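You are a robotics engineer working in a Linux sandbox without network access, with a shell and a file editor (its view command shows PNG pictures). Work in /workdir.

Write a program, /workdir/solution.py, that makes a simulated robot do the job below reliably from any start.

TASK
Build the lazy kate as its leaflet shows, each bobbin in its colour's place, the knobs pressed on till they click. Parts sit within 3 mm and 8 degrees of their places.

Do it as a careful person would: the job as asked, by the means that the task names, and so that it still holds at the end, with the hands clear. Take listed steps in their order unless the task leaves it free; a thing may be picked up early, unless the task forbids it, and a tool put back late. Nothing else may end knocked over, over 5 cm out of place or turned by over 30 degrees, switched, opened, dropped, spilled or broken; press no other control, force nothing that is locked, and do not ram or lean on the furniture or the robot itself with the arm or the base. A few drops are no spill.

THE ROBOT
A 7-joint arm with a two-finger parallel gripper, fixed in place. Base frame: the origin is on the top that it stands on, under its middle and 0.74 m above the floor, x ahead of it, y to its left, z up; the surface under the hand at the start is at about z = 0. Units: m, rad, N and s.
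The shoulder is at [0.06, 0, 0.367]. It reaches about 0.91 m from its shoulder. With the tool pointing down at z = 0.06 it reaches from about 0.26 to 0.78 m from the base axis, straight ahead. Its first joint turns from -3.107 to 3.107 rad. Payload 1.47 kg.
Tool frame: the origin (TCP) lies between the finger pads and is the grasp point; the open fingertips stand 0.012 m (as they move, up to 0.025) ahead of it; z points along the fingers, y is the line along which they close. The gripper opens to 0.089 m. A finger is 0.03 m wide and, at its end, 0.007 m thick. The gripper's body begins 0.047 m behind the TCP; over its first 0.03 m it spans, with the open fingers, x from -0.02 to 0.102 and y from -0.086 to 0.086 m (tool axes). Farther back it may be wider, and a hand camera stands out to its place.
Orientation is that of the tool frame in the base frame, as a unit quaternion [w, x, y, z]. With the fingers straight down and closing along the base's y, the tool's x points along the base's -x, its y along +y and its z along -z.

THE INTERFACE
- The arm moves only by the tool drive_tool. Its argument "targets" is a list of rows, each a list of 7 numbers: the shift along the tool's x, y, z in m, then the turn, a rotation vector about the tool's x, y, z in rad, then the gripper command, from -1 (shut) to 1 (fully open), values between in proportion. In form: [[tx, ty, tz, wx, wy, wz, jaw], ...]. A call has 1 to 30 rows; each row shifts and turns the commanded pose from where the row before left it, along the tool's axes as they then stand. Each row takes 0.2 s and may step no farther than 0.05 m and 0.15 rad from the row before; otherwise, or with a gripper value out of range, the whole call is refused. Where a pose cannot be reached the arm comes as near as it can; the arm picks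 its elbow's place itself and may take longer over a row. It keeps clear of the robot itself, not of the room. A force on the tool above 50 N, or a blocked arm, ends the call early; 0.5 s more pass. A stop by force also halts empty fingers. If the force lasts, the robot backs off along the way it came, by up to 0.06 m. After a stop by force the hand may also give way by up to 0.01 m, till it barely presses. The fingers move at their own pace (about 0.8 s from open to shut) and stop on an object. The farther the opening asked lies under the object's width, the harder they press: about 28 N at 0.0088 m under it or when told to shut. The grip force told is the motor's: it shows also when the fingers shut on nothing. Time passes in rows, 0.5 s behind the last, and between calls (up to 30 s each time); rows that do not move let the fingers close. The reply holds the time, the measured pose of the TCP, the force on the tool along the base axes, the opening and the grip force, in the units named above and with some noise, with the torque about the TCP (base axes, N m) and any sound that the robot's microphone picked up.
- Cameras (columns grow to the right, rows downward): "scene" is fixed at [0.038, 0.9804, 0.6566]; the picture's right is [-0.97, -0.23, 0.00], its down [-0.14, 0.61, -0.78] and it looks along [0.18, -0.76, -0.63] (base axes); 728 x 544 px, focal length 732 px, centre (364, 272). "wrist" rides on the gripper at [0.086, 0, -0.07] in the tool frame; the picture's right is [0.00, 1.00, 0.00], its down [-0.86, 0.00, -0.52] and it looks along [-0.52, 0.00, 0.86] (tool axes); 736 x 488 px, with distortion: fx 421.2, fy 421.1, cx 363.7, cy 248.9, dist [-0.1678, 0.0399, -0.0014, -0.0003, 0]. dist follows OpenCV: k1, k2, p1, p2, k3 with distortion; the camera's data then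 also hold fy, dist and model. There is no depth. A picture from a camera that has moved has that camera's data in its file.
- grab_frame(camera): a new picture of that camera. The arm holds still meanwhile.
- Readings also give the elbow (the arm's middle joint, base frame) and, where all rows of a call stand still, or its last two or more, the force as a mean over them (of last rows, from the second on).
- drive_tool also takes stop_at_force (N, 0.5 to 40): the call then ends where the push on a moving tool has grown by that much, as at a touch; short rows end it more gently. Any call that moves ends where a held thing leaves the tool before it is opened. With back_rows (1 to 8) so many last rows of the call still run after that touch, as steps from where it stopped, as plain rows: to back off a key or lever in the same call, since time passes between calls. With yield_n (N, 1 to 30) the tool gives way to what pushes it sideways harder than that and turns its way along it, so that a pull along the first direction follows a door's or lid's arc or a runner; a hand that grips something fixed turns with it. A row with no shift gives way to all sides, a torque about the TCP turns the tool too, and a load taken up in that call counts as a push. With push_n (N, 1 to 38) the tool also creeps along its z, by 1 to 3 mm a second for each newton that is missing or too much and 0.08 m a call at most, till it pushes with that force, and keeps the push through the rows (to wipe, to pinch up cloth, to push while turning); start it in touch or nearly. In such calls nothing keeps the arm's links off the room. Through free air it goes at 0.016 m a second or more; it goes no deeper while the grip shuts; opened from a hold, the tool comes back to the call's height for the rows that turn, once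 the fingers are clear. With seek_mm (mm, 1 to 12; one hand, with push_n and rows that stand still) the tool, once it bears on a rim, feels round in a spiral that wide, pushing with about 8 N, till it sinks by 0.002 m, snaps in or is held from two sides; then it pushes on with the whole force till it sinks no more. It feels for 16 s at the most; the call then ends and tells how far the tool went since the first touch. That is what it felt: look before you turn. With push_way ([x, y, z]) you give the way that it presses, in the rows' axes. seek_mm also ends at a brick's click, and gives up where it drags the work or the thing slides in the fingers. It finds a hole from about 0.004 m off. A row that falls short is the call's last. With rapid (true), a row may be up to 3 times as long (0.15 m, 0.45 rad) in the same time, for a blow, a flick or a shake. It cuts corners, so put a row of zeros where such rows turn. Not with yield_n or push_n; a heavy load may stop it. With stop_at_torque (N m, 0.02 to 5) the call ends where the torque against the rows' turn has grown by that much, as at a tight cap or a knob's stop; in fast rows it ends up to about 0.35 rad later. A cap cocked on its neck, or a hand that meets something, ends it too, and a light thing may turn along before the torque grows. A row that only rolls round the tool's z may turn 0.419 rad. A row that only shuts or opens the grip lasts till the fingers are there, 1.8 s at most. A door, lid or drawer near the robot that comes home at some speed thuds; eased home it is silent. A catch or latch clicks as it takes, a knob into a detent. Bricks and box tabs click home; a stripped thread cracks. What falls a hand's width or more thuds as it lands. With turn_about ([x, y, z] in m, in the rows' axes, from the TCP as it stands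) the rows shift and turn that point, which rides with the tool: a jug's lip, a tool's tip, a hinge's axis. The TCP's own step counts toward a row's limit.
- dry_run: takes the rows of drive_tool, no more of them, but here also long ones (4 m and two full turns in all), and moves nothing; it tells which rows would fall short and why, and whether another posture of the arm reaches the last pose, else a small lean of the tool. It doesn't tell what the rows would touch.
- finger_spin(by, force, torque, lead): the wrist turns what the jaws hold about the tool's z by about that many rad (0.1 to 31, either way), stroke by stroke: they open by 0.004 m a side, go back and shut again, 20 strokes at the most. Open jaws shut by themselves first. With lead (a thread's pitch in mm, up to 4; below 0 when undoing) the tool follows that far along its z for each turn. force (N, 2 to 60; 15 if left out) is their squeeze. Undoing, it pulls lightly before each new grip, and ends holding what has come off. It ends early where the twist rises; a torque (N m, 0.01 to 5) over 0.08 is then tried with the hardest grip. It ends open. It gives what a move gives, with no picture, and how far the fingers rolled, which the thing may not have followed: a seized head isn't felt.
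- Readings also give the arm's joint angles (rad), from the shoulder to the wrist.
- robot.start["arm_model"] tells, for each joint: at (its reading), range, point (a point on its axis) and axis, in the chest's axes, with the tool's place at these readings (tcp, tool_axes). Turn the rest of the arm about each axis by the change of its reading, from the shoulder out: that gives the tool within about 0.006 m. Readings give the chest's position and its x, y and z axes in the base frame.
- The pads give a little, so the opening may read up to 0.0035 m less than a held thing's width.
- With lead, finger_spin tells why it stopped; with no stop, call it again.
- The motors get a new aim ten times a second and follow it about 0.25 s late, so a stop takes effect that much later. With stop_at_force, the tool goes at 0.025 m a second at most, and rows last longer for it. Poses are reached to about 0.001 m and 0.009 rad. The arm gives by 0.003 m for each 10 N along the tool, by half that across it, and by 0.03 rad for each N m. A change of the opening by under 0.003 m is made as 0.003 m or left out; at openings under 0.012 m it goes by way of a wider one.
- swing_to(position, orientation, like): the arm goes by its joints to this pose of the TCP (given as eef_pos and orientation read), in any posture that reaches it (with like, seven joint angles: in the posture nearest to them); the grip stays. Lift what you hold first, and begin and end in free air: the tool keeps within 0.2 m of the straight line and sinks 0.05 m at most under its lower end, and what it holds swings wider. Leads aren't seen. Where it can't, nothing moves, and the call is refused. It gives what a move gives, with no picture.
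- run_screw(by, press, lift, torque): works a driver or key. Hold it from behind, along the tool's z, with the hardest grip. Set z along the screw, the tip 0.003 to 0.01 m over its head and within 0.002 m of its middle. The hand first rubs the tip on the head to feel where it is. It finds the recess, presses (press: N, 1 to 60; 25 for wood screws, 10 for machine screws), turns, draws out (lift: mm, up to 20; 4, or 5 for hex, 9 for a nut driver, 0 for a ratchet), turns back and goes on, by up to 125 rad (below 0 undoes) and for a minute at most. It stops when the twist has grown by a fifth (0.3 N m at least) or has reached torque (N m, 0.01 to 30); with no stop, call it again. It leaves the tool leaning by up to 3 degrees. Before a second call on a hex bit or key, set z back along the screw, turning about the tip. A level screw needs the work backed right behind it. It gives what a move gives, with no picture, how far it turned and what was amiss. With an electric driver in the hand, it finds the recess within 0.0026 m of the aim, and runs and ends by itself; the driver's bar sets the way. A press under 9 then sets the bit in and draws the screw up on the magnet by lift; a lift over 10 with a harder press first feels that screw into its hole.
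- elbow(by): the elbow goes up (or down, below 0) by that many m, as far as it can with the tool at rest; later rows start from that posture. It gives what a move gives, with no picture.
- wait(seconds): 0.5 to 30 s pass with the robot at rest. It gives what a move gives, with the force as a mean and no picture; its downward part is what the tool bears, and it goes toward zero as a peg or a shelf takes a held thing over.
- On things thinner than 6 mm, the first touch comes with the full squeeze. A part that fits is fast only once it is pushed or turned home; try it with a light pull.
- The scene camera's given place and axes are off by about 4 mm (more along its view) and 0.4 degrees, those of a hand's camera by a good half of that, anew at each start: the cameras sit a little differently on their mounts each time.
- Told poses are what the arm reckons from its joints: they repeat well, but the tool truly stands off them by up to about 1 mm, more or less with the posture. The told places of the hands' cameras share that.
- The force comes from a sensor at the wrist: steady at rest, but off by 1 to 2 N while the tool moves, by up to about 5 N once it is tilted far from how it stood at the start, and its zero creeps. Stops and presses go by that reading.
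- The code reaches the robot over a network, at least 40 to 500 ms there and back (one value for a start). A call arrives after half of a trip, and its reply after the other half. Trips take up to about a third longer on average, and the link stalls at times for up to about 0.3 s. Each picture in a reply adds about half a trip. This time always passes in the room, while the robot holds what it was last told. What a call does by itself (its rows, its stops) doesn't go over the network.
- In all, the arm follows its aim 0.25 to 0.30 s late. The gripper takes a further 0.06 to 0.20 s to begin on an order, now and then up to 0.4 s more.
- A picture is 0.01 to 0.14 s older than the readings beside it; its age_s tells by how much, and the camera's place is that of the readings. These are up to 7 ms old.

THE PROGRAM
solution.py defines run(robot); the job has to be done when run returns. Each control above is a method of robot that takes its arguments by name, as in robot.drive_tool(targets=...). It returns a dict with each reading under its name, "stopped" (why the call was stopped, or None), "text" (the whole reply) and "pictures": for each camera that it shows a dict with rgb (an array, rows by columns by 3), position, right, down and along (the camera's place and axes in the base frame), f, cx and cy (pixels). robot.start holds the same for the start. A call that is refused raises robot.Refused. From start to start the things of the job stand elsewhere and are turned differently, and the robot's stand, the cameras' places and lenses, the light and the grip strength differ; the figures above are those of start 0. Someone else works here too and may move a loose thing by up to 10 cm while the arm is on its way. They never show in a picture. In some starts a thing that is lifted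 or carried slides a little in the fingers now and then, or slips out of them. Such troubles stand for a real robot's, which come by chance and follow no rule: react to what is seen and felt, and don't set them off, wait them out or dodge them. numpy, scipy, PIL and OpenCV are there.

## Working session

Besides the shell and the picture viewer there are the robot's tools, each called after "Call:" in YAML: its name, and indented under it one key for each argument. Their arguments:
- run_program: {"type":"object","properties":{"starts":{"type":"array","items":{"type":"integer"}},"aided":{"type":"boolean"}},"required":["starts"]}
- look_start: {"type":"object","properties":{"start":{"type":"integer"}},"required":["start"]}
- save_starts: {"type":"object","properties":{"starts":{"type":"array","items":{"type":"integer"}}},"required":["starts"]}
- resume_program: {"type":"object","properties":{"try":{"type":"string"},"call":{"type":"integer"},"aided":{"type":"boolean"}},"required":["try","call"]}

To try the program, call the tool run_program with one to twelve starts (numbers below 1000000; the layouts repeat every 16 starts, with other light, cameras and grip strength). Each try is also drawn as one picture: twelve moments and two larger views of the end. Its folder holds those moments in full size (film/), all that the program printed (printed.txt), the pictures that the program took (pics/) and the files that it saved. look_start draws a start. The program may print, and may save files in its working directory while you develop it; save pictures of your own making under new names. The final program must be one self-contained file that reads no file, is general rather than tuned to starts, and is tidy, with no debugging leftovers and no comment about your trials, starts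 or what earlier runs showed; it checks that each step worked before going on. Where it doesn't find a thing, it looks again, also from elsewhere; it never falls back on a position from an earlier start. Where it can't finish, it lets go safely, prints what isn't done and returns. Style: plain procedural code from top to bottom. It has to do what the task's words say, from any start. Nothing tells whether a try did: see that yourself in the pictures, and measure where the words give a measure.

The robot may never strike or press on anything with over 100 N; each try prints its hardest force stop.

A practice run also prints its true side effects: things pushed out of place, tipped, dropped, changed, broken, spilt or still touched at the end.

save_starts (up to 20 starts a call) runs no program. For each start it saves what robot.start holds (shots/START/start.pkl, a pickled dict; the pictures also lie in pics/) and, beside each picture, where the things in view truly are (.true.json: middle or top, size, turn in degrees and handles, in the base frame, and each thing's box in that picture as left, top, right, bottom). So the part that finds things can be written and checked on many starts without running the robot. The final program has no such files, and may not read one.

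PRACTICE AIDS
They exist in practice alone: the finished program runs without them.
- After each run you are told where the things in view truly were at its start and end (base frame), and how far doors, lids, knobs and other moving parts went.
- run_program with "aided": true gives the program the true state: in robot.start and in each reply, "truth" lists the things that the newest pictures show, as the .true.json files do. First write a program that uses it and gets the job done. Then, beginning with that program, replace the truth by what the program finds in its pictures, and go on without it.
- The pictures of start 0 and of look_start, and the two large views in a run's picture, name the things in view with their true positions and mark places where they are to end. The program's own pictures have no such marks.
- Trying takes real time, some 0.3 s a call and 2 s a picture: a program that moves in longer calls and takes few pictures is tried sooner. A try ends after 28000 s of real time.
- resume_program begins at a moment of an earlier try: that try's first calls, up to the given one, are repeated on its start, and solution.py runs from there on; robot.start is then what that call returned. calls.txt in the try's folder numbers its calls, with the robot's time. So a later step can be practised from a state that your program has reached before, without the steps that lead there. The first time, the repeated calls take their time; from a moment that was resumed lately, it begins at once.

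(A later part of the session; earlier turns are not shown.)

```bash
cd /workdir; ls; wc -l src/*.py; ls /tmp/src_v* -d; ls /tmp/solution_031.py
```

```text
dev
pics
runs
shots
solution.py
src
start0
  307 src/a_model.py
  281 src/b_motion.py
  181 src/c_vision.py
  198 src/d_find.py
  146 src/d_stray.py
  154 src/e_plan.py
  272 src/f_handle.py
  189 src/g_job.py
 1728 total
/tmp/src_v1
/tmp/src_v2
/tmp/src_v3
/tmp/src_v4
/tmp/src_v5
/tmp/src_v6
/tmp/src_v7
/tmp/solution_031.py
```

```bash
cd /workdir; cat src/a_model.py src/b_motion.py
```

```text
"""Build the lazy kate: rods, brake discs, bobbins, knobs and yarn guide, in the leaflet's order.

Every thing is a dict with a kind and a pose (a 4 x 4 frame in the robot's base frame). A kind is a
list of drums and blocks, which serve both to find the thing by its outline in the hand camera's
pictures and to keep the hand clear of it. Units are m, rad and N.
"""
from contextlib import suppress
from functools import lru_cache
from itertools import combinations, permutations, product
from types import SimpleNamespace

import cv2
import numpy as np
from numpy.linalg import inv, norm
from scipy.optimize import least_squares
from scipy.spatial.transform import Rotation

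DEG = np.pi / 180
X, Y, Z = np.eye(3)

arm = SimpleNamespace()      # the robot, its last reading and what it was last told
world = SimpleNamespace()    # what is known about the things on the table


class Trouble(Exception):
    """A step that cannot be done. The job is given up when the same trouble has come so many times."""
    times = 4


class Lost(Trouble):
    """A part that a search of the whole table has not found."""
    times = 2


def first(entry):
    return entry[0]


# ---------------------------------------------------------------- frames

def turn(vector):
    return cv2.Rodrigues(np.asarray(vector, float))[0]


def turn_vector(axes):
    return Rotation.from_matrix(axes).as_rotvec()


def frame(origin=(0, 0, 0), axes=np.eye(3)):
    pose = np.eye(4)
    pose[:3, :3], pose[:3, 3] = axes, origin
    return pose


def standing(x, y, z, yaw=0.0):
    return frame([x, y, z], turn(Z * yaw))


def shifted(pose, shift):
    return frame(pose[:3, 3] + shift, pose[:3, :3])


def swivelled(pose, point, vector):
    return frame(point, turn(vector)) @ shifted(pose, -point)


def carry(pose, points):
    return np.asarray(points, float) @ pose[:3, :3].T + pose[:3, 3]


def yaw_of(pose):
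    return np.arctan2(pose[1, 0], pose[0, 0])


def wrapped(angle):
    return (angle + np.pi) % (2 * np.pi) - np.pi


# ---------------------------------------------------------------- shapes

def drum(radius, low, high, x=0.0, y=0.0, edges="top foot sides"):
    return dict(pose=frame([x, y, (low + high) / 2]), half=np.array([radius, radius, (high - low) / 2]),
                round=True, edges=edges, rounding=0)


def block(xs, ys, zs, edges="top foot sides", rounding=0.0):
    spans = np.sort([xs, ys, zs], axis=1)
    return dict(pose=frame(spans.mean(1)), half=(spans[:, 1] - spans[:, 0]) / 2, round=False, edges=edges,
                rounding=rounding)


def both(half, middle=0.0):
    return middle - half, middle + half


def posed(solids, pose):
    return [dict(solid, pose=pose @ solid["pose"]) for solid in solids]


BASE_TOP = 0.034
HOLES = [(-0.095, 0.018), (0.0, 0.018), (0.095, 0.018)]     # left to right, seen from the socket's side
SOCKET = (0.0, -0.043)
TRAY_FLOOR, TRAY_RIM = 0.006, 0.016
TRAY_HALF = (0.115, 0.13)
SHEET_HALF, SHEET_LENGTH = 0.21, 0.297
SHEET = frame([0, 0, 0.006], turn(X * 60 * DEG))             # the leaflet's face, from its lower edge

TRAY = [block(both(TRAY_HALF[0]), both(TRAY_HALF[1]), both(0, TRAY_RIM), "top"),
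        block(both(0.110), both(0.125), both(0, TRAY_RIM), "top"),
        block(both(0.110), both(0.125), both(0, TRAY_FLOOR), "")]
TRAY += [block((side * 0.110, side * 0.115), both(0.13), (0, TRAY_RIM), "") for side in (-1, 1)]
TRAY += [block(both(0.115), (side * 0.125, side * 0.13), (0, TRAY_RIM), "") for side in (-1, 1)]

SHAPES = {
    "base": [block(both(0.15), both(0.065), (0, BASE_TOP), "top"),
             block(both(0.0085, SOCKET[0]), both(0.0085, SOCKET[1]), both(0, BASE_TOP), "top")]
            + [drum(0.0044, BASE_TOP, BASE_TOP, x, y, "top") for x, y in HOLES],
    "rod": [drum(0.004, 0, 0.022, edges="foot sides"), drum(0.009, 0.022, 0.03),
            drum(0.004, 0.03, 0.1415, edges="sides"), drum(0.003, 0.1415, 0.153, edges="sides"),
            drum(0.0022, 0.153, 0.154, edges="top")],
    "disc": [drum(0.022, 0, 0.008), drum(0.0045, 0, 0.008, edges="top foot")],
    "bobbin": [drum(0.029, 0, 0.007), drum(0.029, 0.093, 0.1), drum(0.0245, 0.007, 0.093, edges="top foot"),
               drum(0.0265, 0.022, 0.078, edges=""), drum(0.0047, 0, 0.1, edges="top foot")],
    "knob": [drum(0.012, 0, 0.0185, edges="foot sides"), drum(0.01, 0.0185, 0.0235, edges="top"),
             drum(0.003, 0, 0, edges="top")],
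    "guide": [block(both(0.008), both(0.008), (0, 0.096), rounding=0.001),
              dict(drum(0.0104, -0.0001, 0.0001, edges="wire"), pose=frame([0, 0, 0.107], turn(X * np.pi / 2)))],
    "tray": TRAY,
    "rack": [block(both(0.09), both(0.016), (0, 0.026))],
    "holder": [block(both(0.018), both(0.018), (0, 0.024))],
    "leaflet": [dict(block(both(SHEET_HALF), both(SHEET_LENGTH / 2), both(0.001), "top"),
                     pose=SHEET @ frame([0, SHEET_LENGTH / 2, -0.001])),
                block(both(SHEET_HALF), (0, 0.195), (0, 0.004), ""),
                block(both(0.06), (0.1, 0.195), (0, 0.17), "")],
}
LEAFLET_BOBBINS = [(0.0276, 0.082), (0.0545, 0.081), (0.0768, 0.074)]     # on its face, in the finished kate
PARTS = {"bobbin": 3, "disc": 3, "knob": 3, "rod": 3, "guide": 1}
HOLDERS = {"rod": "rack", "guide": "holder"}
SLOTS = {"rack": [frame([x, 0, 0.004]) for x in (-0.07, 0, 0.07)], "holder": [frame([0, 0, 0.004])]}
SHAPES.update({"filled " + holder: sum((posed(SHAPES[kind], slot) for slot in SLOTS[holder]), SHAPES[holder])
               for kind, holder in HOLDERS.items()})
SEAT_HEIGHT = {"rod": 0.012, "disc": 0.042, "bobbin": 0.05, "knob": 0.154, "guide": 0.014}
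HEIGHT = {"rod": 0.154, "disc": 0.008, "bobbin": 0.1, "knob": 0.025, "guide": 0.116}
SUPPORTS = {"tray": (TRAY_HALF, TRAY_FLOOR), "base": ((0.15, 0.065), BASE_TOP)}
WIRE = 0.0015         # the radius of the wire that the guide's ring is bent from
WIDTH = {"rod": 0.008, "disc": 0.044, "bobbin": 0.058, "knob": 0.024, "guide": 0.016}

# The robot's own stand, with a margin: its plate and pedestal, the arm's column and the post behind it.
SHOULDER, SHOULDER_HEIGHT, POST = np.array([0.06, 0.0]), 0.367, np.array([-0.1, 0.167])
PLATE = [block((-0.153, 0.138), (-0.133, 0.22), (0.063, 0.105)), drum(0.105, 0, 0.07)]
COLUMNS = [drum(0.068, 0.1, 0.43, *SHOULDER), drum(0.04, 0.1, 1.0, *POST)]

FULL_OPENING = 0.089
CAMERA_PLACE = np.array([0.086, 0.0, -0.07])
CAMERA_LOOK = np.array([-0.518, 0.0, 0.855])
HAND_BODY = [block((-0.022, 0.026), both(0.052), (-0.065, -0.046)), block(both(0.029), both(0.053), (-0.1, -0.065)),
             block(both(0.037), both(0.053), (-0.15, -0.1)), block((-0.058, -0.03), both(0.02), (-0.12, -0.08)),
             drum(0.046, -0.28, -0.15),
             dict(block(both(0.014), both(0.014), both(0.014)), pose=frame([0.0932, 0, -0.082], turn(Y * -31 * DEG))),
             dict(block(both(0.028), both(0.005), both(0.005)), pose=frame([0.06, 0, -0.105], turn(Y * -31 * DEG)))]


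def fingertip(opening):
    """How far the fingertips stand ahead of the TCP: they swing on 55 mm links."""
    return np.sqrt(0.055 ** 2 - (opening / 2 - 0.009) ** 2) - 0.0299


def fingers(opening):
    tip, solids = fingertip(opening), []
    for half_x, inner, outer, back, front in [(0.015, 0, 0.007, 0.039, 0), (0.008, 0, 0.014, 0.045, 0.01),
                                              (0.015, 0.003, 0.02, 0.054, 0.039), (0.01, 0.01, 0.036, 0.07, 0.05),
                                              (0.007, 0.02, 0.055 - 0.15 * opening, 0.105, 0.06)]:
        for side in (-1, 1):
            solids.append(block(both(half_x), (side * (opening / 2 + inner), side * (opening / 2 + outer)),
                                (tip - back, tip - front)))
    return solids


def solids_of(things):
    return [solid for thing in things for solid in posed(SHAPES[thing["kind"]], thing["pose"])
            if solid["half"].min() > 0]


def add_thing(kind, pose):
    world.things.append(dict(kind=kind, pose=pose))
    return world.things[-1]


def all_of(kind):
    return [thing for thing in world.things if thing["kind"] == kind]


def is_missing(kind):
    return len(all_of(kind)) < PARTS[kind]


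def forget(thing):
    """Strike out a thing that is not where it was believed to be, keeping the place to search from."""
    world.things = [other for other in world.things if other is not thing]
    world.last_seen[thing["kind"]] = thing.get("dropped", thing["pose"])[:3, 3]


def surroundings(*without):
    """The solids of all that is known to stand on the table, but for the given things."""
    return PLATE + solids_of(thing for thing in world.things if not any(thing is other for other in without))


def ground(points):
    """The height of what a small thing would rest on at these places: the table, a tray or the base."""
    heights = np.zeros(len(points))
    for thing in world.things:
        if thing["kind"] in SUPPORTS:
            half, height = SUPPORTS[thing["kind"]]
            heights[np.all(np.abs(carry(inv(thing["pose"]), points)[:, :2]) < half, axis=1)] = height
    return heights


def skin(solids, spacing=0.007):
    """Points that cover the solids' surfaces."""
    points = []
    for solid in solids:
        half = solid["half"]
        grid = np.stack(np.meshgrid(*[np.linspace(-1, 1, int(2 * h / spacing) + 2) for h in half]), -1).reshape(-1, 3)
        grid = grid[np.abs(grid).max(1) == 1]
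        if solid["round"]:
            grid[:, :2] *= (np.abs(grid[:, :2]).max(1) / np.maximum(norm(grid[:, :2], axis=1), 1e-9))[:, None]
        points.append(carry(solid["pose"], grid * half))
    return np.vstack(points)


def distances(points, solid):
    """Signed distances of points from a solid."""
    local = np.abs((points - solid["pose"][:3, 3]) @ solid["pose"][:3, :3])
    if solid["round"]:
        local[:, 0], local[:, 1] = np.hypot(local[:, 0], local[:, 1]), 0
    beyond = local - solid["half"]
    return norm(np.maximum(beyond, 0), axis=1) + np.minimum(beyond.max(1), 0)


def clearance(points, solids, enough=0.04):
    """The least distance between the points and the solids, up to enough."""
    poses = np.array([solid["pose"] for solid in solids])
    middles = poses[:, :3, 3]
    extents = np.einsum("nij,nj->ni", np.abs(poses[:, :3, :3]), [solid["half"] for solid in solids]) + max(enough, 0)
    least = enough
    for i in np.flatnonzero(np.all((middles + extents > points.min(0)) & (middles - extents < points.max(0)), axis=1)):
        near = points[np.all(np.abs(points - middles[i]) < extents[i], axis=1)]
        least = distances(near, solids[i]).min(initial=least)
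    return least


def hidden(points, eye, solids):
    """Which points the solids hide from the eye."""
    covered = np.zeros(len(points), bool)
    for solid in solids:
        half, back = solid["half"] - 0.0002 - 0.3 * solid["rounding"], inv(solid["pose"])
        if half.min() <= 0:
            continue
        start = carry(back, points)
        way = carry(back, eye) - start + 1e-12
        ends = np.array([(-half - start) / way, (half - start) / way])
        enter, leave = ends.min(0).max(1), ends.max(0).min(1)
        if solid["round"]:
            a, b = (way[:, :2] ** 2).sum(1), (way[:, :2] * start[:, :2]).sum(1)
            root = np.sqrt(np.maximum(b * b - a * ((start[:, :2] ** 2).sum(1) - half[0] ** 2), 0))
            enter, leave = np.maximum(enter, (-b - root) / a), np.minimum(leave, (root - b) / a)
        covered |= (enter < leave) & (leave > 0) & (enter < 1)
    return covered


def rounded_off(points, way, viewpoint, radius):
    """Where points on a block's edge are seen if that is rounded: on its contour, or else on its crest."""
    crest, across = np.sign(points[0]) * (way == 0) / np.sqrt(2), np.cross(way, viewpoint - points[0])
    across *= np.sign(across @ crest) / norm(across)
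    return points + radius * ((across if across @ crest > np.sqrt(0.5) else crest) - np.sqrt(2) * crest)


def edge_points(solid, eye):
    """Points on a solid's edges and contours as seen from the eye, and the edges' directions there."""
    (hx, hy, hz), lines, points, ways = solid["half"], [], [np.zeros((0, 3))], [np.zeros((0, 3))]
    levels = [z for name, z in (("top", hz), ("foot", -hz)) if name in solid["edges"]]
    x, y, _ = viewpoint = carry(inv(solid["pose"]), eye)
    if solid["round"]:
        angles = np.linspace(0, 2 * np.pi, int(np.clip(hx * 3000, 12, 48)), endpoint=False)
        outward = np.column_stack([np.cos(angles), np.sin(angles), 0 * angles])
        for z in levels:
            is_end_on = abs(viewpoint[2] - z) < 0.07 * np.hypot(x, y)
            rim = outward[outward @ viewpoint > 0] if is_end_on else outward
            points.append(rim * hx + Z * z)
            ways.append(np.cross(Z, rim))
        if solid["edges"] == "wire":
            across = np.cross(np.cross(Z, outward), viewpoint) * np.sign(viewpoint[2])
            points.append(outward * (hx - WIRE) + WIRE * across / norm(across, axis=1)[:, None])
            ways.append(np.cross(Z, outward))
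        spread = np.arccos(min(1, hx / max(np.hypot(x, y), 1e-9)))
        corners = [hx * np.array([np.cos(a), np.sin(a), 0]) for a in np.arctan2(y, x) + np.array([-spread, spread])]
    else:
        corners = [np.array([sx * hx, sy * hy, 0]) for sx, sy in ((1, 1), (-1, 1), (-1, -1), (1, -1))]
        lines = [(corners[i - 1] + Z * z, corners[i] + Z * z) for z in levels for i in range(4)]
    if "sides" in solid["edges"]:
        lines += [(corner - Z * hz, corner + Z * hz) for corner in corners]
    for start, end in lines:
        count, way = int(np.clip(norm(end - start) / 0.0025, 1, 24)), (end - start) / norm(end - start)
        line = start + (np.arange(count)[:, None] + 1) / (count + 1) * (end - start)
        points.append(rounded_off(line, way, viewpoint, solid["rounding"]) if solid["rounding"] else line)
        ways.append(np.tile(way, (count, 1)))
    return carry(solid["pose"], np.vstack(points)), np.vstack(ways) @ solid["pose"][:3, :3].T


# ---------------------------------------------------------------- the arm

WRIST_BACK, WRIST_ASIDE = 0.247, 0.076       # where the wrist's middle lies, from the TCP and the tool's axis
UPPER_ARM, FOREARM, FOREARM_RADIUS = 0.298, 0.351, 0.085
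HIGH = 0.32                                  # a tool this high clears all that stands on the table


def hand_axes(heading, tilt=0.0):
    """Fingers down, the camera looking along the heading; tilt swings the fingers towards the heading."""
    return turn(Z * heading) @ turn(-Y * tilt) @ np.diag([-1.0, 1.0, -1.0])


def azimuth_of(point):
    return np.arctan2(point[1] - SHOULDER[1], point[0] - SHOULDER[0])


def to_polar(pose):
    """Azimuth, radius, height, twist and lean of the tool. At twist 0 the camera is on the far side."""
    azimuth = azimuth_of(pose[:3, 3])
    _, _, z, w = Rotation.from_matrix(hand_axes(azimuth + np.pi).T @ pose[:3, :3]).as_quat()
    twist = wrapped(2 * np.arctan2(z, w))
    lean_x, lean_y, _ = turn_vector((hand_axes(azimuth + np.pi) @ turn(Z * twist)).T @ pose[:3, :3])
    return np.array([azimuth, norm(pose[:2, 3] - SHOULDER), pose[2, 3], twist, lean_x, lean_y])


def from_polar(polar):
    azimuth, radius, height, twist, lean_x, lean_y = polar
    origin = [*(SHOULDER + radius * np.array([np.cos(azimuth), np.sin(azimuth)])), height]
    return frame(origin, hand_axes(azimuth + np.pi) @ turn(Z * twist) @ turn([lean_x, lean_y, 0]))


def arm_line(pose):
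    """Where the wrist's middle and the elbow are with the tool in this pose and the elbow up."""
    shoulder = np.r_[SHOULDER, SHOULDER_HEIGHT]
    wrist = carry(pose, -Z * WRIST_BACK) - shoulder
    aside = wrist - pose[:3, 2] * (wrist @ pose[:3, 2])
    wrist -= WRIST_ASIDE * aside / norm(aside)
    span, outward = norm(wrist), wrist * [1, 1, 0] / norm(wrist[:2])
    bend = np.arccos(np.clip((UPPER_ARM ** 2 + span ** 2 - FOREARM ** 2) / (2 * UPPER_ARM * span), -1, 1))
    slope = np.arccos(wrist[2] / span) - bend
    return shoulder + wrist, shoulder + UPPER_ARM * (outward * np.sin(slope) + Z * np.cos(slope))


def reach_for(pose):
    """With the tool in this pose: how far the wrist is from the shoulder, and the elbow from the post."""
    wrist, elbow = arm_line(pose)
    return norm(wrist - [*SHOULDER, SHOULDER_HEIGHT]), norm(elbow[:2] - POST)


def is_forearm_free(pose, solids):
    return clearance(np.linspace(*arm_line(pose), 12), solids, FOREARM_RADIUS) >= FOREARM_RADIUS


def strain(pose):
    """How near the arm is to being folded, stretched, wound up or at the post in this pose; infinite beyond that."""
    (span, room), twist = reach_for(pose), to_polar(pose)[3]
    shortest, longest, most_twist = (0.132, 0.637, 157) if arm.held else (0.134, 0.635, 155)
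    if not shortest < span < longest or abs(twist) > most_twist * DEG:
        return np.inf
    sideways = pose[:3, 2] @ turn(Z * azimuth_of(pose[:3, 3])) @ Y
    return norm([max(0.16 - span, span - 0.6, 0) / 0.016, max(0.14 - room, 0) / 0.025, twist / 1.8,
                 sideways / (3 * span - 0.2)]) ** 2


def tool_at(joints):
    """The tool's pose at these joint angles."""
    pose = arm.model["tool"]
    for axis, point, change in reversed(list(zip(arm.model["axis"], arm.model["point"], joints - arm.model["at"]))):
        axes = turn(axis * change)
        pose = frame(point - axes @ point, axes) @ pose
    return pose


def posture_for(pose):
    """The joint angles for a pose, with upper arm and forearm rolled as little as may be; None if there are none."""
    def misfit(joints):
        error = inv(pose) @ tool_at(joints)
        return np.r_[error[:3, 3], 0.3 * turn_vector(error[:3, :3]), 0.002 * joints[[2, 4]]]

    azimuth, _, _, twist, _, _ = to_polar(pose)
    low, high = arm.model["range"].T
    guess = np.clip([azimuth, -0.2, 0, 2.3, 0, 1, twist], low, high)
    found = least_squares(misfit, guess, bounds=(low, high), max_nfev=40)
    return found.x if norm(found.fun[:6]) < 0.001 else None


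def note(reading):
    """Take over what a call has told."""
    w, x, y, z = reading["orientation"]
    arm.pose = frame(reading["eef_pos"], Rotation.from_quat([x, y, z, w]).as_matrix())
    arm.opening, arm.joints = reading["gripper_width"], np.array(reading["joint angles"])
    arm.reading = reading
    arm.clicked |= any(word in str(reading.get("heard")) for word in ("snap", "click"))


def rows_along(path, pace):
    """Rows of drive_tool that lead from the commanded pose through the poses, pace being the longest step."""
    rows, poses, start = [], [], arm.aim
    for goal in path:
        shift, spin = goal[:3, 3] - start[:3, 3], turn_vector(start[:3, :3].T @ goal[:3, :3])
        count = int(max(norm(shift) / pace, norm(spin) / 0.12) + 0.999) or 1
        for _ in range(count):
            rows.append([*map(float, start[:3, :3].T @ shift / count), *map(float, spin / count), arm.jaw])
            start = frame(start[:3, 3] + shift / count, start[:3, :3] @ turn(spin / count))
            poses.append(start)
    return rows, poses


def drive(path, pace=0.04, rest=0, touch=None, **options):
    """Move through the poses and stand still for rest rows. Tells whether it got there without so hard a touch."""
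    options = dict(options, stop_at_force=touch) if touch else options
    rows, poses = rows_along(list(path) + list(path[-1:]) * rest, pace)
    for done in range(0, len(rows), 30):
        start = arm.aim
        try:
            note(arm.robot.drive_tool(targets=rows[done:done + 30], **options))
        except arm.robot.Refused:
            raise Trouble("the robot refused a move") from None
        arm.aim = poses[done:done + 30][-1]
        stopped, lagging = arm.reading["stopped"], norm(arm.pose[:3, 3] - arm.aim[:3, 3]) > 0.003
        short = lagging and "out of reach" in arm.reading["text"]
        if stopped or short:
            way = arm.aim[:3, 3] - start[:3, 3]
            way /= max(norm(way), 1e-9)
            arm.aim = shifted(start, way * (way @ (arm.pose[:3, 3] - start[:3, 3])))
        take_up_slack(0.003 if stopped else 0.0015)
        check_grip()
        if short or (stopped and not touch):
            world.barred.append(path[-1])
            raise Trouble("the arm did not get to where it was sent")
        if touch and (stopped or lagging):
            return False
    return True


def check_grip():
    """Notice when the part has left the fingers."""
    if arm.held and (arm.opening < WIDTH[arm.held["kind"]] * 0.75 - 0.003 or "left the tool" in arm.reading["text"]):
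        part, arm.held = arm.held, None
        part["dropped"] = arm.pose @ arm.hold
        raise Trouble(f"a {part['kind']} slipped out of the fingers")


def take_up_slack(slack):
    """Where the tool rests far from the pose that is believed to be commanded, believe the tool."""
    if norm(arm.pose[:3, 3] - arm.aim[:3, 3]) > slack:
        arm.aim = frame(arm.pose[:3, 3], arm.aim[:3, :3])
    if norm(turn_vector(arm.pose[:3, :3].T @ arm.aim[:3, :3])) > 0.015:
        arm.aim = frame(arm.aim[:3, 3], arm.pose[:3, :3])


def order_jaws(opening):
    """Let the fingers go to this opening with the next move."""
    arm.jaw = float(np.clip(2 * opening / FULL_OPENING - 1, -1, 1))


def set_jaws(opening):
    order_jaws(opening)
    drive([arm.aim], rest=2)


def settle(goal, point=np.zeros(3)):
    """Go straight to a nearby pose, and make up for what a point that rides with the tool then stands off."""
    drive([goal], 0.01, rest=1)
    error = carry(goal, point) - carry(arm.pose, point)
    log("  settle", error * 1000, (goal - arm.pose)[:3, 3] * 1000)
    if 0.0003 < norm(error[:2]) and norm(error) < 0.004:
        drive([shifted(arm.aim, error)], rest=1)
        log("  settled", (carry(goal, point) - carry(arm.pose, point)) * 1000)


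@lru_cache(maxsize=32)
def hand_skin(opening):
    return np.vstack([skin(fingers(opening)), skin(HAND_BODY, 0.009)])


@lru_cache(maxsize=32)
def pads_skin(width, gap):
    """Points on the fingertips while they close over the gap."""
    return np.vstack([skin(fingers(opening)[:2], 0.004) for opening in (width, width + gap)])


def load_skin(opening):
    """Points on the hand and on what it holds, in the tool's frame."""
    load = [skin(posed(SHAPES[arm.held["kind"]], arm.hold))] if arm.held else []
    return np.vstack([hand_skin(opening)] + load)


def is_free(pose, points, solids, margin):
    there = carry(pose, points)
    return (there[:, 2].min() > TRAY_FLOOR + margin and clearance(there, solids, margin) >= margin
            and is_forearm_free(pose, solids))


def route(goal, points, solids):
    """Stations of the lowest arch round the robot's column on which the hand's points pass clear of the solids."""
    start, end = to_polar(arm.aim), to_polar(goal)
    way = np.abs(end - start)
    count = int(max(np.hypot(way[0] * max(start[1], end[1]), way[1]) / 0.025, way[3:].max() / 0.11)) + 1
    stations = start + np.linspace(0, 1, count + 1)[:, None] * (end - start)
    for last_pass in (False, False, True):
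        for station in stations:
            while station[2] < 0.45 and not is_free(from_polar(station), points, solids, 0.022):
                station[2] += 0.01
        heights = stations[:, 2].copy()
        for i, j in combinations(range(count + 1), 2):
            stations[i:j + 1, 2] = np.maximum(stations[i:j + 1, 2], np.linspace(heights[i], heights[j], j - i + 1))
        for station in stations[1:-1] if not last_pass else ():
            while np.less(reach_for(from_polar(station)), (0.155, 0.12)).any() and station[1] < 0.5:
                station[1] += 0.005
            while reach_for(from_polar(station))[0] > 0.62 and station[1] > 0.3:
                station[1] -= 0.005
    return [from_polar(station) for station in stations]


def is_swing_free(joints, points, solids):
    """Whether the hand stays high, or else clear and near the straight line, while all joints go to these angles."""
    steps = int(np.abs(joints - arm.joints).max() / 0.05) + 3
    poses = [tool_at(angles) for angles in np.linspace(arm.joints, joints, steps)]
    places = np.array([pose[:3, 3] for pose in poses])
    lower_end = places[[0, -1], 2].min()
    return lower_end > HIGH + 0.1 or (norm(places - np.linspace(places[0], places[-1], steps), axis=1).max() < 0.15
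                                      and places[:, 2].min() > lower_end - 0.035
                                      and all(is_free(pose, points, solids, 0.012) for pose in poses[1:-1]))


def swing(goal, points, solids):
    """Go by the joints to a pose in free air, if the way is free and the robot will. Tells whether it went."""
    joints = posture_for(goal)
    if joints is None or not is_swing_free(joints, points, solids):
        return False
    x, y, z, w = Rotation.from_matrix(goal[:3, :3]).as_quat().tolist()
    try:
        note(arm.robot.swing_to(position=goal[:3, 3].tolist(), orientation=[w, x, y, z], like=joints.tolist()))
    except arm.robot.Refused:
        log("refused", joints, arm.joints)
        return False
    arm.aim = goal
    take_up_slack(0.0015)
    check_grip()
    if arm.reading["stopped"]:
        raise Trouble("the arm was stopped on its way")
    return True


def travel(goal):
    """Go to a pose in free air, feeling the way down if it is tight. Long legs are swung, which keeps the elbow up."""
    opening = arm.opening if arm.held else (arm.jaw + 1) / 2 * FULL_OPENING
    points, solids = load_skin(max(arm.opening, opening)), surroundings(arm.held)
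    stations, last = route(goal, points, solids), posture_for(goal)
    if stations[0][2, 3] > arm.aim[2, 3] + 0.005 or abs(opening - arm.opening) > 0.01:
        drive(stations[:1], rest=1)
    stations = stations[1:]
    while stations and last is not None and np.abs(last - arm.joints)[:6].max() > 0.45:
        count = len(stations)
        while count and not swing(stations[count - 1], points, solids):
            count = count * 2 // 3
        if not count:
            drive(stations[:3])
        stations = stations[count or 3:]
    if is_free(goal, points, solids, 0.012):
        if stations or norm(arm.aim - goal) > 0.001:
            drive(stations + [goal], 0.03, rest=1)
    else:
        drive(stations)
        if not drive([goal], 0.005, rest=1, touch=8):
            raise Trouble("the hand met something on its way")


def rise_clear():
    """Bring the hand high above the table. Where the arm cannot go straight up, it edges towards its middle reach."""
    for _ in range(6):
        azimuth, radius = to_polar(arm.aim)[:2]
        with suppress(Trouble):
            drive([shifted(arm.aim, Z * np.clip(HIGH - arm.aim[2, 3], 0, 0.05))], 0.01)
            return travel(from_polar([azimuth, 0.4, 0.38, 0, 0, 0]))
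        with suppress(Trouble):
            drive([shifted(arm.aim, turn(Z * azimuth) @ X * np.clip(0.4 - radius, -0.012, 0.012))], 0.004)
    raise Trouble("the hand could not be brought clear")
```

```bash
cd /workdir; cat src/c_vision.py src/d_find.py
```

```text
# ---------------------------------------------------------------- pictures

def make_shot(picture, pose, opening):
    """A picture of the hand camera with all that is needed to measure in it."""
    u, _, vt = np.linalg.svd(np.array([picture["right"], picture["down"], picture["along"]], float).T)
    told = frame(picture["position"], u @ vt)
    arm.camera_places.append(inv(pose) @ told)
    places = np.array(arm.camera_places)
    on_tool = frame(np.median(places[:, :3, 3], axis=0), Rotation.from_matrix(places[:, :3, :3]).mean().as_matrix())
    image = cv2.GaussianBlur(picture["rgb"].astype(np.float32), (0, 0), 0.6)
    shot = dict(image=image, told=told, tool=told @ inv(on_tool), dist=np.array(picture["dist"], float),
                focus=np.array([picture["f"], picture["fy"]]), centre=np.array([picture["cx"], picture["cy"]]))
    shot["load"] = solids_of([dict(arm.held, pose=shot["tool"] @ arm.hold)]) if arm.held else []
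    shot["clear"] = np.ones(image.shape[:2], np.uint8)
    for solid in posed(fingers(opening), shot["tool"]):
        corners = project(shot, skin([solid], 0.02))
        cv2.fillConvexPoly(shot["clear"], cv2.convexHull(corners.astype(np.int32)), 0)
    shot["clear"] = cv2.erode(shot["clear"], np.ones((5, 5), np.uint8), borderValue=0)
    shot["edges"] = edge_field(image) * shot["clear"]
    return shot


def snap():
    picture = arm.robot.grab_frame(camera="wrist")["pictures"]["wrist"]
    return make_shot(picture, arm.pose, arm.opening)


def edge_field(image):
    """Per pixel a complex number: its angle twice that of the edge's normal, its size near 1 on a clear edge."""
    logs = np.log(image + 25)
    slope = cv2.Sobel(logs, cv2.CV_32F, 1, 0) + 1j * cv2.Sobel(logs, cv2.CV_32F, 0, 1)
    square, power = (slope ** 2).sum(2), (np.abs(slope) ** 2).sum(2)
    real, imag, power = (cv2.GaussianBlur(part.astype(np.float32), (0, 0), 0.8)
                         for part in (square.real, square.imag, power))
    return (real + 1j * imag) / (power + 0.06)


def camera_of(shot, mount=None):
    """The camera's true frame: the told one, corrected by how the camera sits on its mount."""
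    mount = arm.mount if mount is None else mount
    return shot["told"] @ frame(mount[:3], turn(mount[3:]))


def project(shot, points, mount=None):
    local = carry(inv(camera_of(shot, mount)), points)
    depth = np.maximum(local[..., 2], 1e-3)
    x, y = np.clip(local[..., 0] / depth, -1.6, 1.6), np.clip(local[..., 1] / depth, -1.6, 1.6)
    k1, k2, p1, p2, k3 = shot["dist"]
    r2 = x * x + y * y
    gain = 1 + r2 * (k1 + r2 * (k2 + r2 * k3))
    bent = np.stack([x * gain + 2 * p1 * x * y + p2 * (r2 + 2 * x * x),
                     y * gain + 2 * p2 * x * y + p1 * (r2 + 2 * y * y)], -1)
    return bent * shot["focus"] + shot["centre"]


def nearest(layer, pixels):
    """A layer's values at the pixels; beyond the picture, those of its border."""
    columns = np.clip((pixels[..., 0] + 0.5).astype(int), 0, layer.shape[1] - 1)
    rows = np.clip((pixels[..., 1] + 0.5).astype(int), 0, layer.shape[0] - 1)
    return layer[rows, columns]


def sample(image, pixels):
    pixels = pixels.astype(np.float32)
    return cv2.remap(image, pixels[..., 0], pixels[..., 1], cv2.INTER_CUBIC, borderMode=cv2.BORDER_REPLICATE)


def outline(kind, pose, shot, others=()):
    """The visible points of a thing's outline, fewer on edges seen end on, and their normals in the picture."""
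    solids, eye = posed(SHAPES[kind], pose), camera_of(shot)[:3, 3]
    points, ways = (np.vstack(parts) for parts in zip(*[edge_points(solid, eye) for solid in solids]))
    breadth = np.minimum(2 * norm(np.cross(ways, points - eye), axis=1) / norm(points - eye, axis=1), 1)
    shown = np.diff(np.floor(np.cumsum(breadth)), prepend=0) > 0
    shown &= ~hidden(points, eye, solids + list(others) + shot["load"])
    points, ways = points[shown], ways[shown]
    along = project(shot, points + 1e-4 * ways) - project(shot, points)
    return points, along[:, ::-1] * [-1, 1] / np.maximum(norm(along, axis=1), 1e-9)[:, None]


def find_edges(shot, pixels, normals, reach):
    """Where the strongest step of colour lies along each normal, and how strong it is."""
    steps = np.arange(-reach - 1, reach + 1.01, 0.5)
    line = pixels[:, None] + steps[:, None] * normals[:, None]
    across = (normals[:, ::-1] * [-1, 1])[:, None]
    profile = sum(sample(shot["image"], line + offset * across) for offset in (-0.8, 0, 0.8)) / 3
    slope, steps = norm(profile[:, 2:] - profile[:, :-2], axis=2), steps[1:-1]
    rows = np.arange(len(pixels))
    best = np.argmax((slope * np.exp(-0.5 * (steps / reach) ** 2))[:, 1:-1], axis=1) + 1
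    before, peak, after = slope[rows, best - 1], slope[rows, best], slope[rows, best + 1]
    offset = steps[best] + 0.25 * np.clip((before - after) / np.minimum(before - 2 * peak + after, -1e-6), -1, 1)
    return pixels + offset[:, None] * normals, peak * (peak >= np.maximum(before, after))


def fit(kind, pose, shots, play, about=None, others=(), reaches=(5, 3, 2, 2), mount_play=(0,) * 6):
    """Refine a pose till the thing's outline lies on the pictures' edges.

    play gives how far it may be off along and round the axes of the frame about (0: not at all), and
    mount_play the same for the camera on its mount, which is then corrected too.
    """
    about = pose if about is None else about
    play = np.r_[play, mount_play].astype(float)
    free, first_mount = np.flatnonzero(play), arm.mount

    def unpack(values):
        change = np.zeros(12)
        change[free] = values * play[free]
        return about @ frame(change[:3], turn(change[3:6])) @ inv(about) @ pose, first_mount + change[6:]

    def misfit(values, seen, softness):
        moved, mount = unpack(values)
        errors = [values]
        for shot, local, edges, normals, weights in seen:
            off = ((project(shot, carry(moved, local), mount) - edges) * normals).sum(1) / softness
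            errors.append(weights * softness * np.sign(off) * np.sqrt(np.log1p(off ** 2)))
        return np.concatenate(errors)

    values = np.zeros(len(free))
    for reach in reaches:
        moved, arm.mount = unpack(values)
        seen = []
        for shot in shots:
            points, normals = outline(kind, moved, shot, others)
            shown = nearest(shot["clear"], project(shot, points)) > 0
            if shown.any():
                edges, strength = find_edges(shot, project(shot, points[shown]), normals[shown], reach)
                weights = np.clip((strength - 3) / 15, 0, 1)
                seen.append((shot, carry(inv(moved), points[shown]), edges, normals[shown], weights))
        values = least_squares(misfit, values, args=(seen, reach / 4), max_nfev=15).x
    moved, arm.mount = unpack(values)
    return moved


def match(kind, pose, shots, shifts=np.zeros((1, 3)), others=()):
    """For each shift of the pose: how well the thing's outline agrees with the pictures' edges, up to 1."""
    total, count, wanted = np.zeros(len(shifts)), np.zeros(len(shifts)), 0
    for shot in shots:
        points, normals = outline(kind, pose, shot, others)
        pixels = project(shot, points + shifts[:, None])
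        total += (nearest(shot["edges"], pixels) * (normals[:, 0] - 1j * normals[:, 1]) ** 2).real.sum(1)
        count += nearest(shot["clear"], pixels).sum(1)
        wanted = max(wanted, len(points))
    return total / np.maximum(count, max(0.6 * wanted, 20))


def level_grid(reach, step):
    ticks = np.arange(-int(reach / step), int(reach / step) + 1) * step
    return np.array([[x, y, 0.0] for x in ticks for y in ticks])


def scan_flat(kind, height, shots, yaws, count):
    """The best places, anywhere on the table, of a large thing's flat outline at a known height."""
    cell, corner, size = 0.002, np.array([-0.25, -0.7]), (800, 640)
    rows, columns = np.indices(size)
    plane = np.dstack([corner[0] + cell * columns, corner[1] + cell * rows, np.full(size, height)])
    field, seen = np.zeros(size, complex), np.zeros(size)
    for shot in shots:
        pixels = project(shot, plane)
        clear = cv2.erode(nearest(shot["clear"], pixels), np.ones((5, 5), np.uint8))
        field += edge_field(np.maximum(sample(shot["image"], pixels), 0)) * clear
        seen += clear
    field /= np.maximum(seen, 1)
    best, best_yaw, half = np.full(size, -1.0), np.zeros(size), 90
    for yaw in yaws:
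        pattern = np.zeros((2 * half + 1, 2 * half + 1), complex)
        solids = [solid for solid in posed(SHAPES[kind], standing(0, 0, 0, yaw)) if solid["edges"]]
        for solid in solids:
            points, ways = edge_points(solid, Z)
            at = np.rint(points[:, :2] / cell).astype(int) + half
            np.add.at(pattern, (at[:, 1], at[:, 0]), -(ways[:, 0] + 1j * ways[:, 1]) ** 2 / len(points) / len(solids))
        score = sum(cv2.filter2D(part(field).astype(np.float32), -1, part(pattern).astype(np.float32),
                                 borderType=cv2.BORDER_CONSTANT) for part in (np.real, np.imag))
        best_yaw[score > best] = yaw
        best = np.maximum(best, score)
    found = []
    for _ in range(count):
        row, column = np.unravel_index(best.argmax(), size)
        found.append((best[row, column], standing(*plane[row, column, :2], 0, best_yaw[row, column])))
        best[np.hypot(rows - row, columns - column) * cell < 0.1] = -1
    return found


# ---------------------------------------------------------------- looking

SIGHT = turn(Y * 6 * DEG) @ CAMERA_LOOK      # a ray that passes well clear of the fingers
FAR, MIDDLING, NEAR = 0.44, 0.33, 0.2        # distances from which things are found and measured
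SWEEPS = [(0.42, (55, 20, -15, -50)), (0.55, (-75, -45, -15, 15, 45, 75)), (0.39, (100, 60, 0, -60, -100))]
FLAT_PLAY = (0.01, 0.01, 0, 0, 0, 0.1)
MOUNT_PLAY = (0.004, 0.004, 0.004, 0.006, 0.006, 0.006)
GOOD_MATCH = {"base": 0.6, "tray": 0.68, "leaflet": 0.8, "bobbin": 0.5, "disc": 0.6, "knob": 0.6, "rod": 0.42,
              "guide": 0.4, "filled rack": 0.36, "filled holder": 0.36}


def look_at(point, distance, twist=0, tilt=0, lowest=0.0):
    """Take a picture of a point from the place nearest to the wanted one that is free and within reach."""
    points, solids = load_skin(arm.opening), surroundings(arm.held)
    changes = product(range(-120, 121, 20), range(-50, 51, 10), (0, 0.04, 0.08, 0.14, 0.2))
    for more_twist, more_tilt, farther in sorted(changes, key=lambda c: abs(c[0]) / 2 + abs(c[1]) + 400 * c[2]):
        axes = hand_axes(azimuth_of(point) + np.pi - (twist + more_twist) * DEG, (tilt + more_tilt) * DEG)
        eye = point - axes @ SIGHT * (distance + farther)
        pose = frame(eye - axes @ CAMERA_PLACE, axes)
        if (pose[2, 3] > lowest and to_polar(pose)[1] > 0.2 and strain(pose) < 1.8
                and is_free(pose, points, solids, 0.025) and clearance(carry(pose, points), COLUMNS) > 0.025
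                and not hidden(point[None], eye, PLATE + COLUMNS)[0]):
            with suppress(Trouble):
                travel(pose)
            break
    return snap()


def look_round(point, distance, twists, tilt=0, lowest=0.0):
    """Pictures of a point from several sides, the nearest side first."""
    twists = twists if to_polar(arm.aim)[3] < 0 else twists[::-1]
    return [look_at(point, distance, twist, tilt, lowest) for twist in twists]


def sweep(radius, azimuths):
    """Pictures of the table from high above, on an arc round the robot."""
    shots = []
    for azimuth in np.array(azimuths) * DEG:
        place = SHOULDER + radius * np.array([np.cos(azimuth), np.sin(azimuth)])
        with suppress(Trouble):
            travel(frame([*place, 0.45], hand_axes(azimuth + np.pi, -15 * DEG)))
        shots.append(snap())
    return shots


def search(kind, poses, shots, centre, reach, step, count):
    """The best places within reach of the centre for a thing in one of the poses, resting on what is there."""
    tile, found = 21 * step, []
    screens = solids_of(all_of("leaflet")) + PLATE + COLUMNS
    for corner in level_grid(reach + tile / 2, tile):
        places = level_grid(tile / 2, step) + corner + [centre[0], centre[1], 0]
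        places[:, 2] = ground(places)
        places = places[~np.all([hidden(places + Z * 0.01, camera_of(shot)[:3, 3], screens) for shot in shots], axis=0)]
        for pose in poses if len(places) and norm(corner) < reach + tile / 2 else ():
            scores = match(kind, shifted(pose, places.mean(0)), shots, places - places.mean(0))
            for _ in range(2):
                best = scores.argmax()
                found.append((scores[best], shifted(pose, places[best]), places[best]))
                scores[norm(places - places[best], axis=1) < 0.015] = -1
    kept = []
    for _, pose, place in sorted(found, key=lambda entry: -entry[0]):
        if len(kept) < count and all(norm(place - other) > max(0.012, HEIGHT.get(kind, 0) / 4) for _, other in kept):
            kept.append((pose, place))
    return [pose for pose, _ in kept]


def best_fit(kind, poses, shots, reaches=(10, 6, 3, 2)):
    """Of some rough places of a large thing the one that fits best, refined; None if none fits well."""
    poses = [fit(kind, pose, shots, FLAT_PLAY, reaches=reaches) for pose in poses]
    scores = [match(kind, pose, shots)[0] for pose in poses]
    return poses[np.argmax(scores)] if max(scores, default=0) > GOOD_MATCH[kind] else None


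def middle_of(thing):
    return carry(thing["pose"], Z * HEIGHT[thing["kind"]] / 2)


def is_taken(kind, pose):
    """Whether a part in this pose would be inside the table, a known thing or the robot."""
    axis = carry(pose, np.linspace(0.2, 0.8, 7)[:, None] * Z * HEIGHT[kind])
    return np.any(axis[:, 2] < ground(axis)) or clearance(axis, surroundings() + COLUMNS) < 0.001


def colour_at(points, shots, solids=()):
    """The middle colour of those points that the pictures show; None if they show too few."""
    colours = [np.zeros((0, 3))]
    for shot in shots:
        pixels = project(shot, points)
        shown = (nearest(shot["clear"], pixels) > 0) & ~hidden(points, camera_of(shot)[:3, 3], solids)
        colours.append(nearest(shot["image"], pixels[shown]))
    colours = np.vstack(colours)
    return np.median(colours, axis=0) if len(colours) >= 12 else None


def hue_of(colour):
    return colour / colour.sum()


def yarn_colour(pose, shots):
    angles, heights = np.meshgrid(np.linspace(0, 2 * np.pi, 24, endpoint=False), np.linspace(0.025, 0.07, 6))
    points = np.column_stack([0.027 * np.cos(angles.ravel()), 0.027 * np.sin(angles.ravel()), heights.ravel()])
    return colour_at(carry(pose, points), shots, posed(SHAPES["bobbin"], pose) + solids_of(all_of("bobbin")))


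# ---------------------------------------------------------------- the survey

def find_base():
    """Find the base from high above, and learn from it how the camera sits on its mount."""
    for radius, azimuths in SWEEPS:
        shots = sweep(radius, azimuths)
        score, pose = scan_flat("base", BASE_TOP, shots, np.arange(0, 360, 3) * DEG, 1)[0]
        if score > 0.33:
            world.base_shots = look_round(carry(pose, Z * BASE_TOP), FAR, (-80, 0, 80), -10, HIGH)
            poses = [fit("base", pose @ standing(0, 0, 0, yaw), world.base_shots, FLAT_PLAY, reaches=(10, 6, 3))
                     for yaw in (0, np.pi)]
            pose = max(poses, key=lambda pose: match("base", pose, world.base_shots)[0])
            pose = fit("base", pose, world.base_shots + shots, FLAT_PLAY, reaches=(8, 5, 3, 2), mount_play=MOUNT_PLAY)
            if match("base", pose, world.base_shots)[0] > GOOD_MATCH["base"]:
                world.base, world.overview = add_thing("base", pose), shots
                return
            arm.mount = np.zeros(6)
    raise Trouble("the base was not found")


def read_leaflet():
    """Find the leaflet and read the bobbins' colours, left to right, in its picture of the finished kate."""
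    base = world.base["pose"]
    centre, shots = carry(base, [0, 0.19, 0.05]), list(world.base_shots)
    for reach, spread, twist in ((0.1, 24, 0), (0.2, 45, 40), (0.45, 90, -40)):
        shots.append(look_at(centre, FAR, twist, -45, HIGH))
        poses = [standing(0, 0, 0, yaw_of(base) + angle * DEG) for angle in range(-spread, spread + 1, 3)]
        views = shots + world.overview * (twist != 0)
        pose = best_fit("leaflet", search("leaflet", poses, views, centre, reach, 0.005, 3), views)
        if pose is not None:
            colours = [colour_at(carry(pose @ SHEET, level_grid(0.003, 0.001) + [x, y, 0]), views)
                       for x, y in LEAFLET_BOBBINS]
            if all(colour is not None for colour in colours):
                add_thing("leaflet", pose)
                return colours
            centre = carry(pose @ SHEET, [*LEAFLET_BOBBINS[1], 0])
    raise Trouble("the leaflet was not found")


def find_tray(side):
    """Find the tray beside one end of the base, and give it with pictures of it from several sides."""
    shots = []
    for x, y in ((0.32, 0), (0.45, 0.1), (0.4, -0.15)):
        shots += look_round(carry(world.base["pose"], [side * x, y, 0]), FAR, (-40, 40), -20, HIGH)
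        poses = [pose for _, pose in scan_flat("tray", TRAY_RIM, shots, np.arange(0, 180, 3) * DEG, 3)
                 if all(norm(pose[:3, 3] - tray["pose"][:3, 3]) > 0.2 for tray in all_of("tray"))]
        pose = best_fit("tray", poses, shots, (6, 4, 2))
        if pose is not None:
            return add_thing("tray", pose), shots + look_round(carry(pose, Z * 0.04), MIDDLING, (-70, 0, 70), 0, 0.22)
    raise Trouble("a tray was not found")


def find_holders(tray, shots):
    """Add the rack with the rods or the holder with the guide, if it stands in this tray."""
    poses = [standing(0, 0, 0, yaw_of(tray["pose"]) + yaw) for yaw in (0, np.pi / 2)]
    for kind, holder in HOLDERS.items():
        if not all_of(kind):
            whole = "filled " + holder
            pose = best_fit(whole, search(whole, poses, shots, tray["pose"][:3, 3], 0.13, 0.002, 3), shots, (3, 2))
            if pose is not None:
                add_thing(holder, pose)
                for slot in SLOTS[holder]:
                    add_thing(kind, pose @ slot)


def add_part(kind, pose, shots):
    colour = yarn_colour(pose, shots) if kind == "bobbin" else 0
    if colour is not None:
        add_thing(kind, pose)["colour"] = colour


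def find_parts(kind, shots, centre):
    """Add the parts of a kind that are still wanted and that the pictures show standing round the centre."""
    found = []
    for pose in search(kind, [np.eye(4)], shots, centre, 0.25, 0.002, 8) if is_missing(kind) else ():
        if not is_taken(kind, pose):
            pose = fit(kind, pose, shots, (0.003, 0.003, 0, 0, 0, 0), reaches=(3, 2))
            found.append((match(kind, pose, shots, others=solids_of(all_of("bobbin")))[0], pose))
    log("candidates", kind, [f"{score:.2f}" for score, _ in found])
    for score, pose in sorted(found, key=lambda entry: -entry[0]):
        if score > GOOD_MATCH[kind] and is_missing(kind) and not is_taken(kind, pose):
            add_part(kind, pose, shots)


def calibrate():
    """Learn more exactly, from close views of the base, how the camera sits on its mount."""
    top = carry(world.base["pose"], [0, 0, BASE_TOP])
    shots = look_round(top, NEAR, (-110, -55, 0, 55, 110)) + [look_at(top, NEAR, 20, -25)]
    world.base["pose"] = fit("base", world.base["pose"], shots + world.base_shots + world.overview, FLAT_PLAY,
                             reaches=(8, 5, 3, 2, 2), mount_play=MOUNT_PLAY)
    if match("base", world.base["pose"], shots)[0] < GOOD_MATCH["base"]:
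        raise Trouble("the base is not where it was")
```

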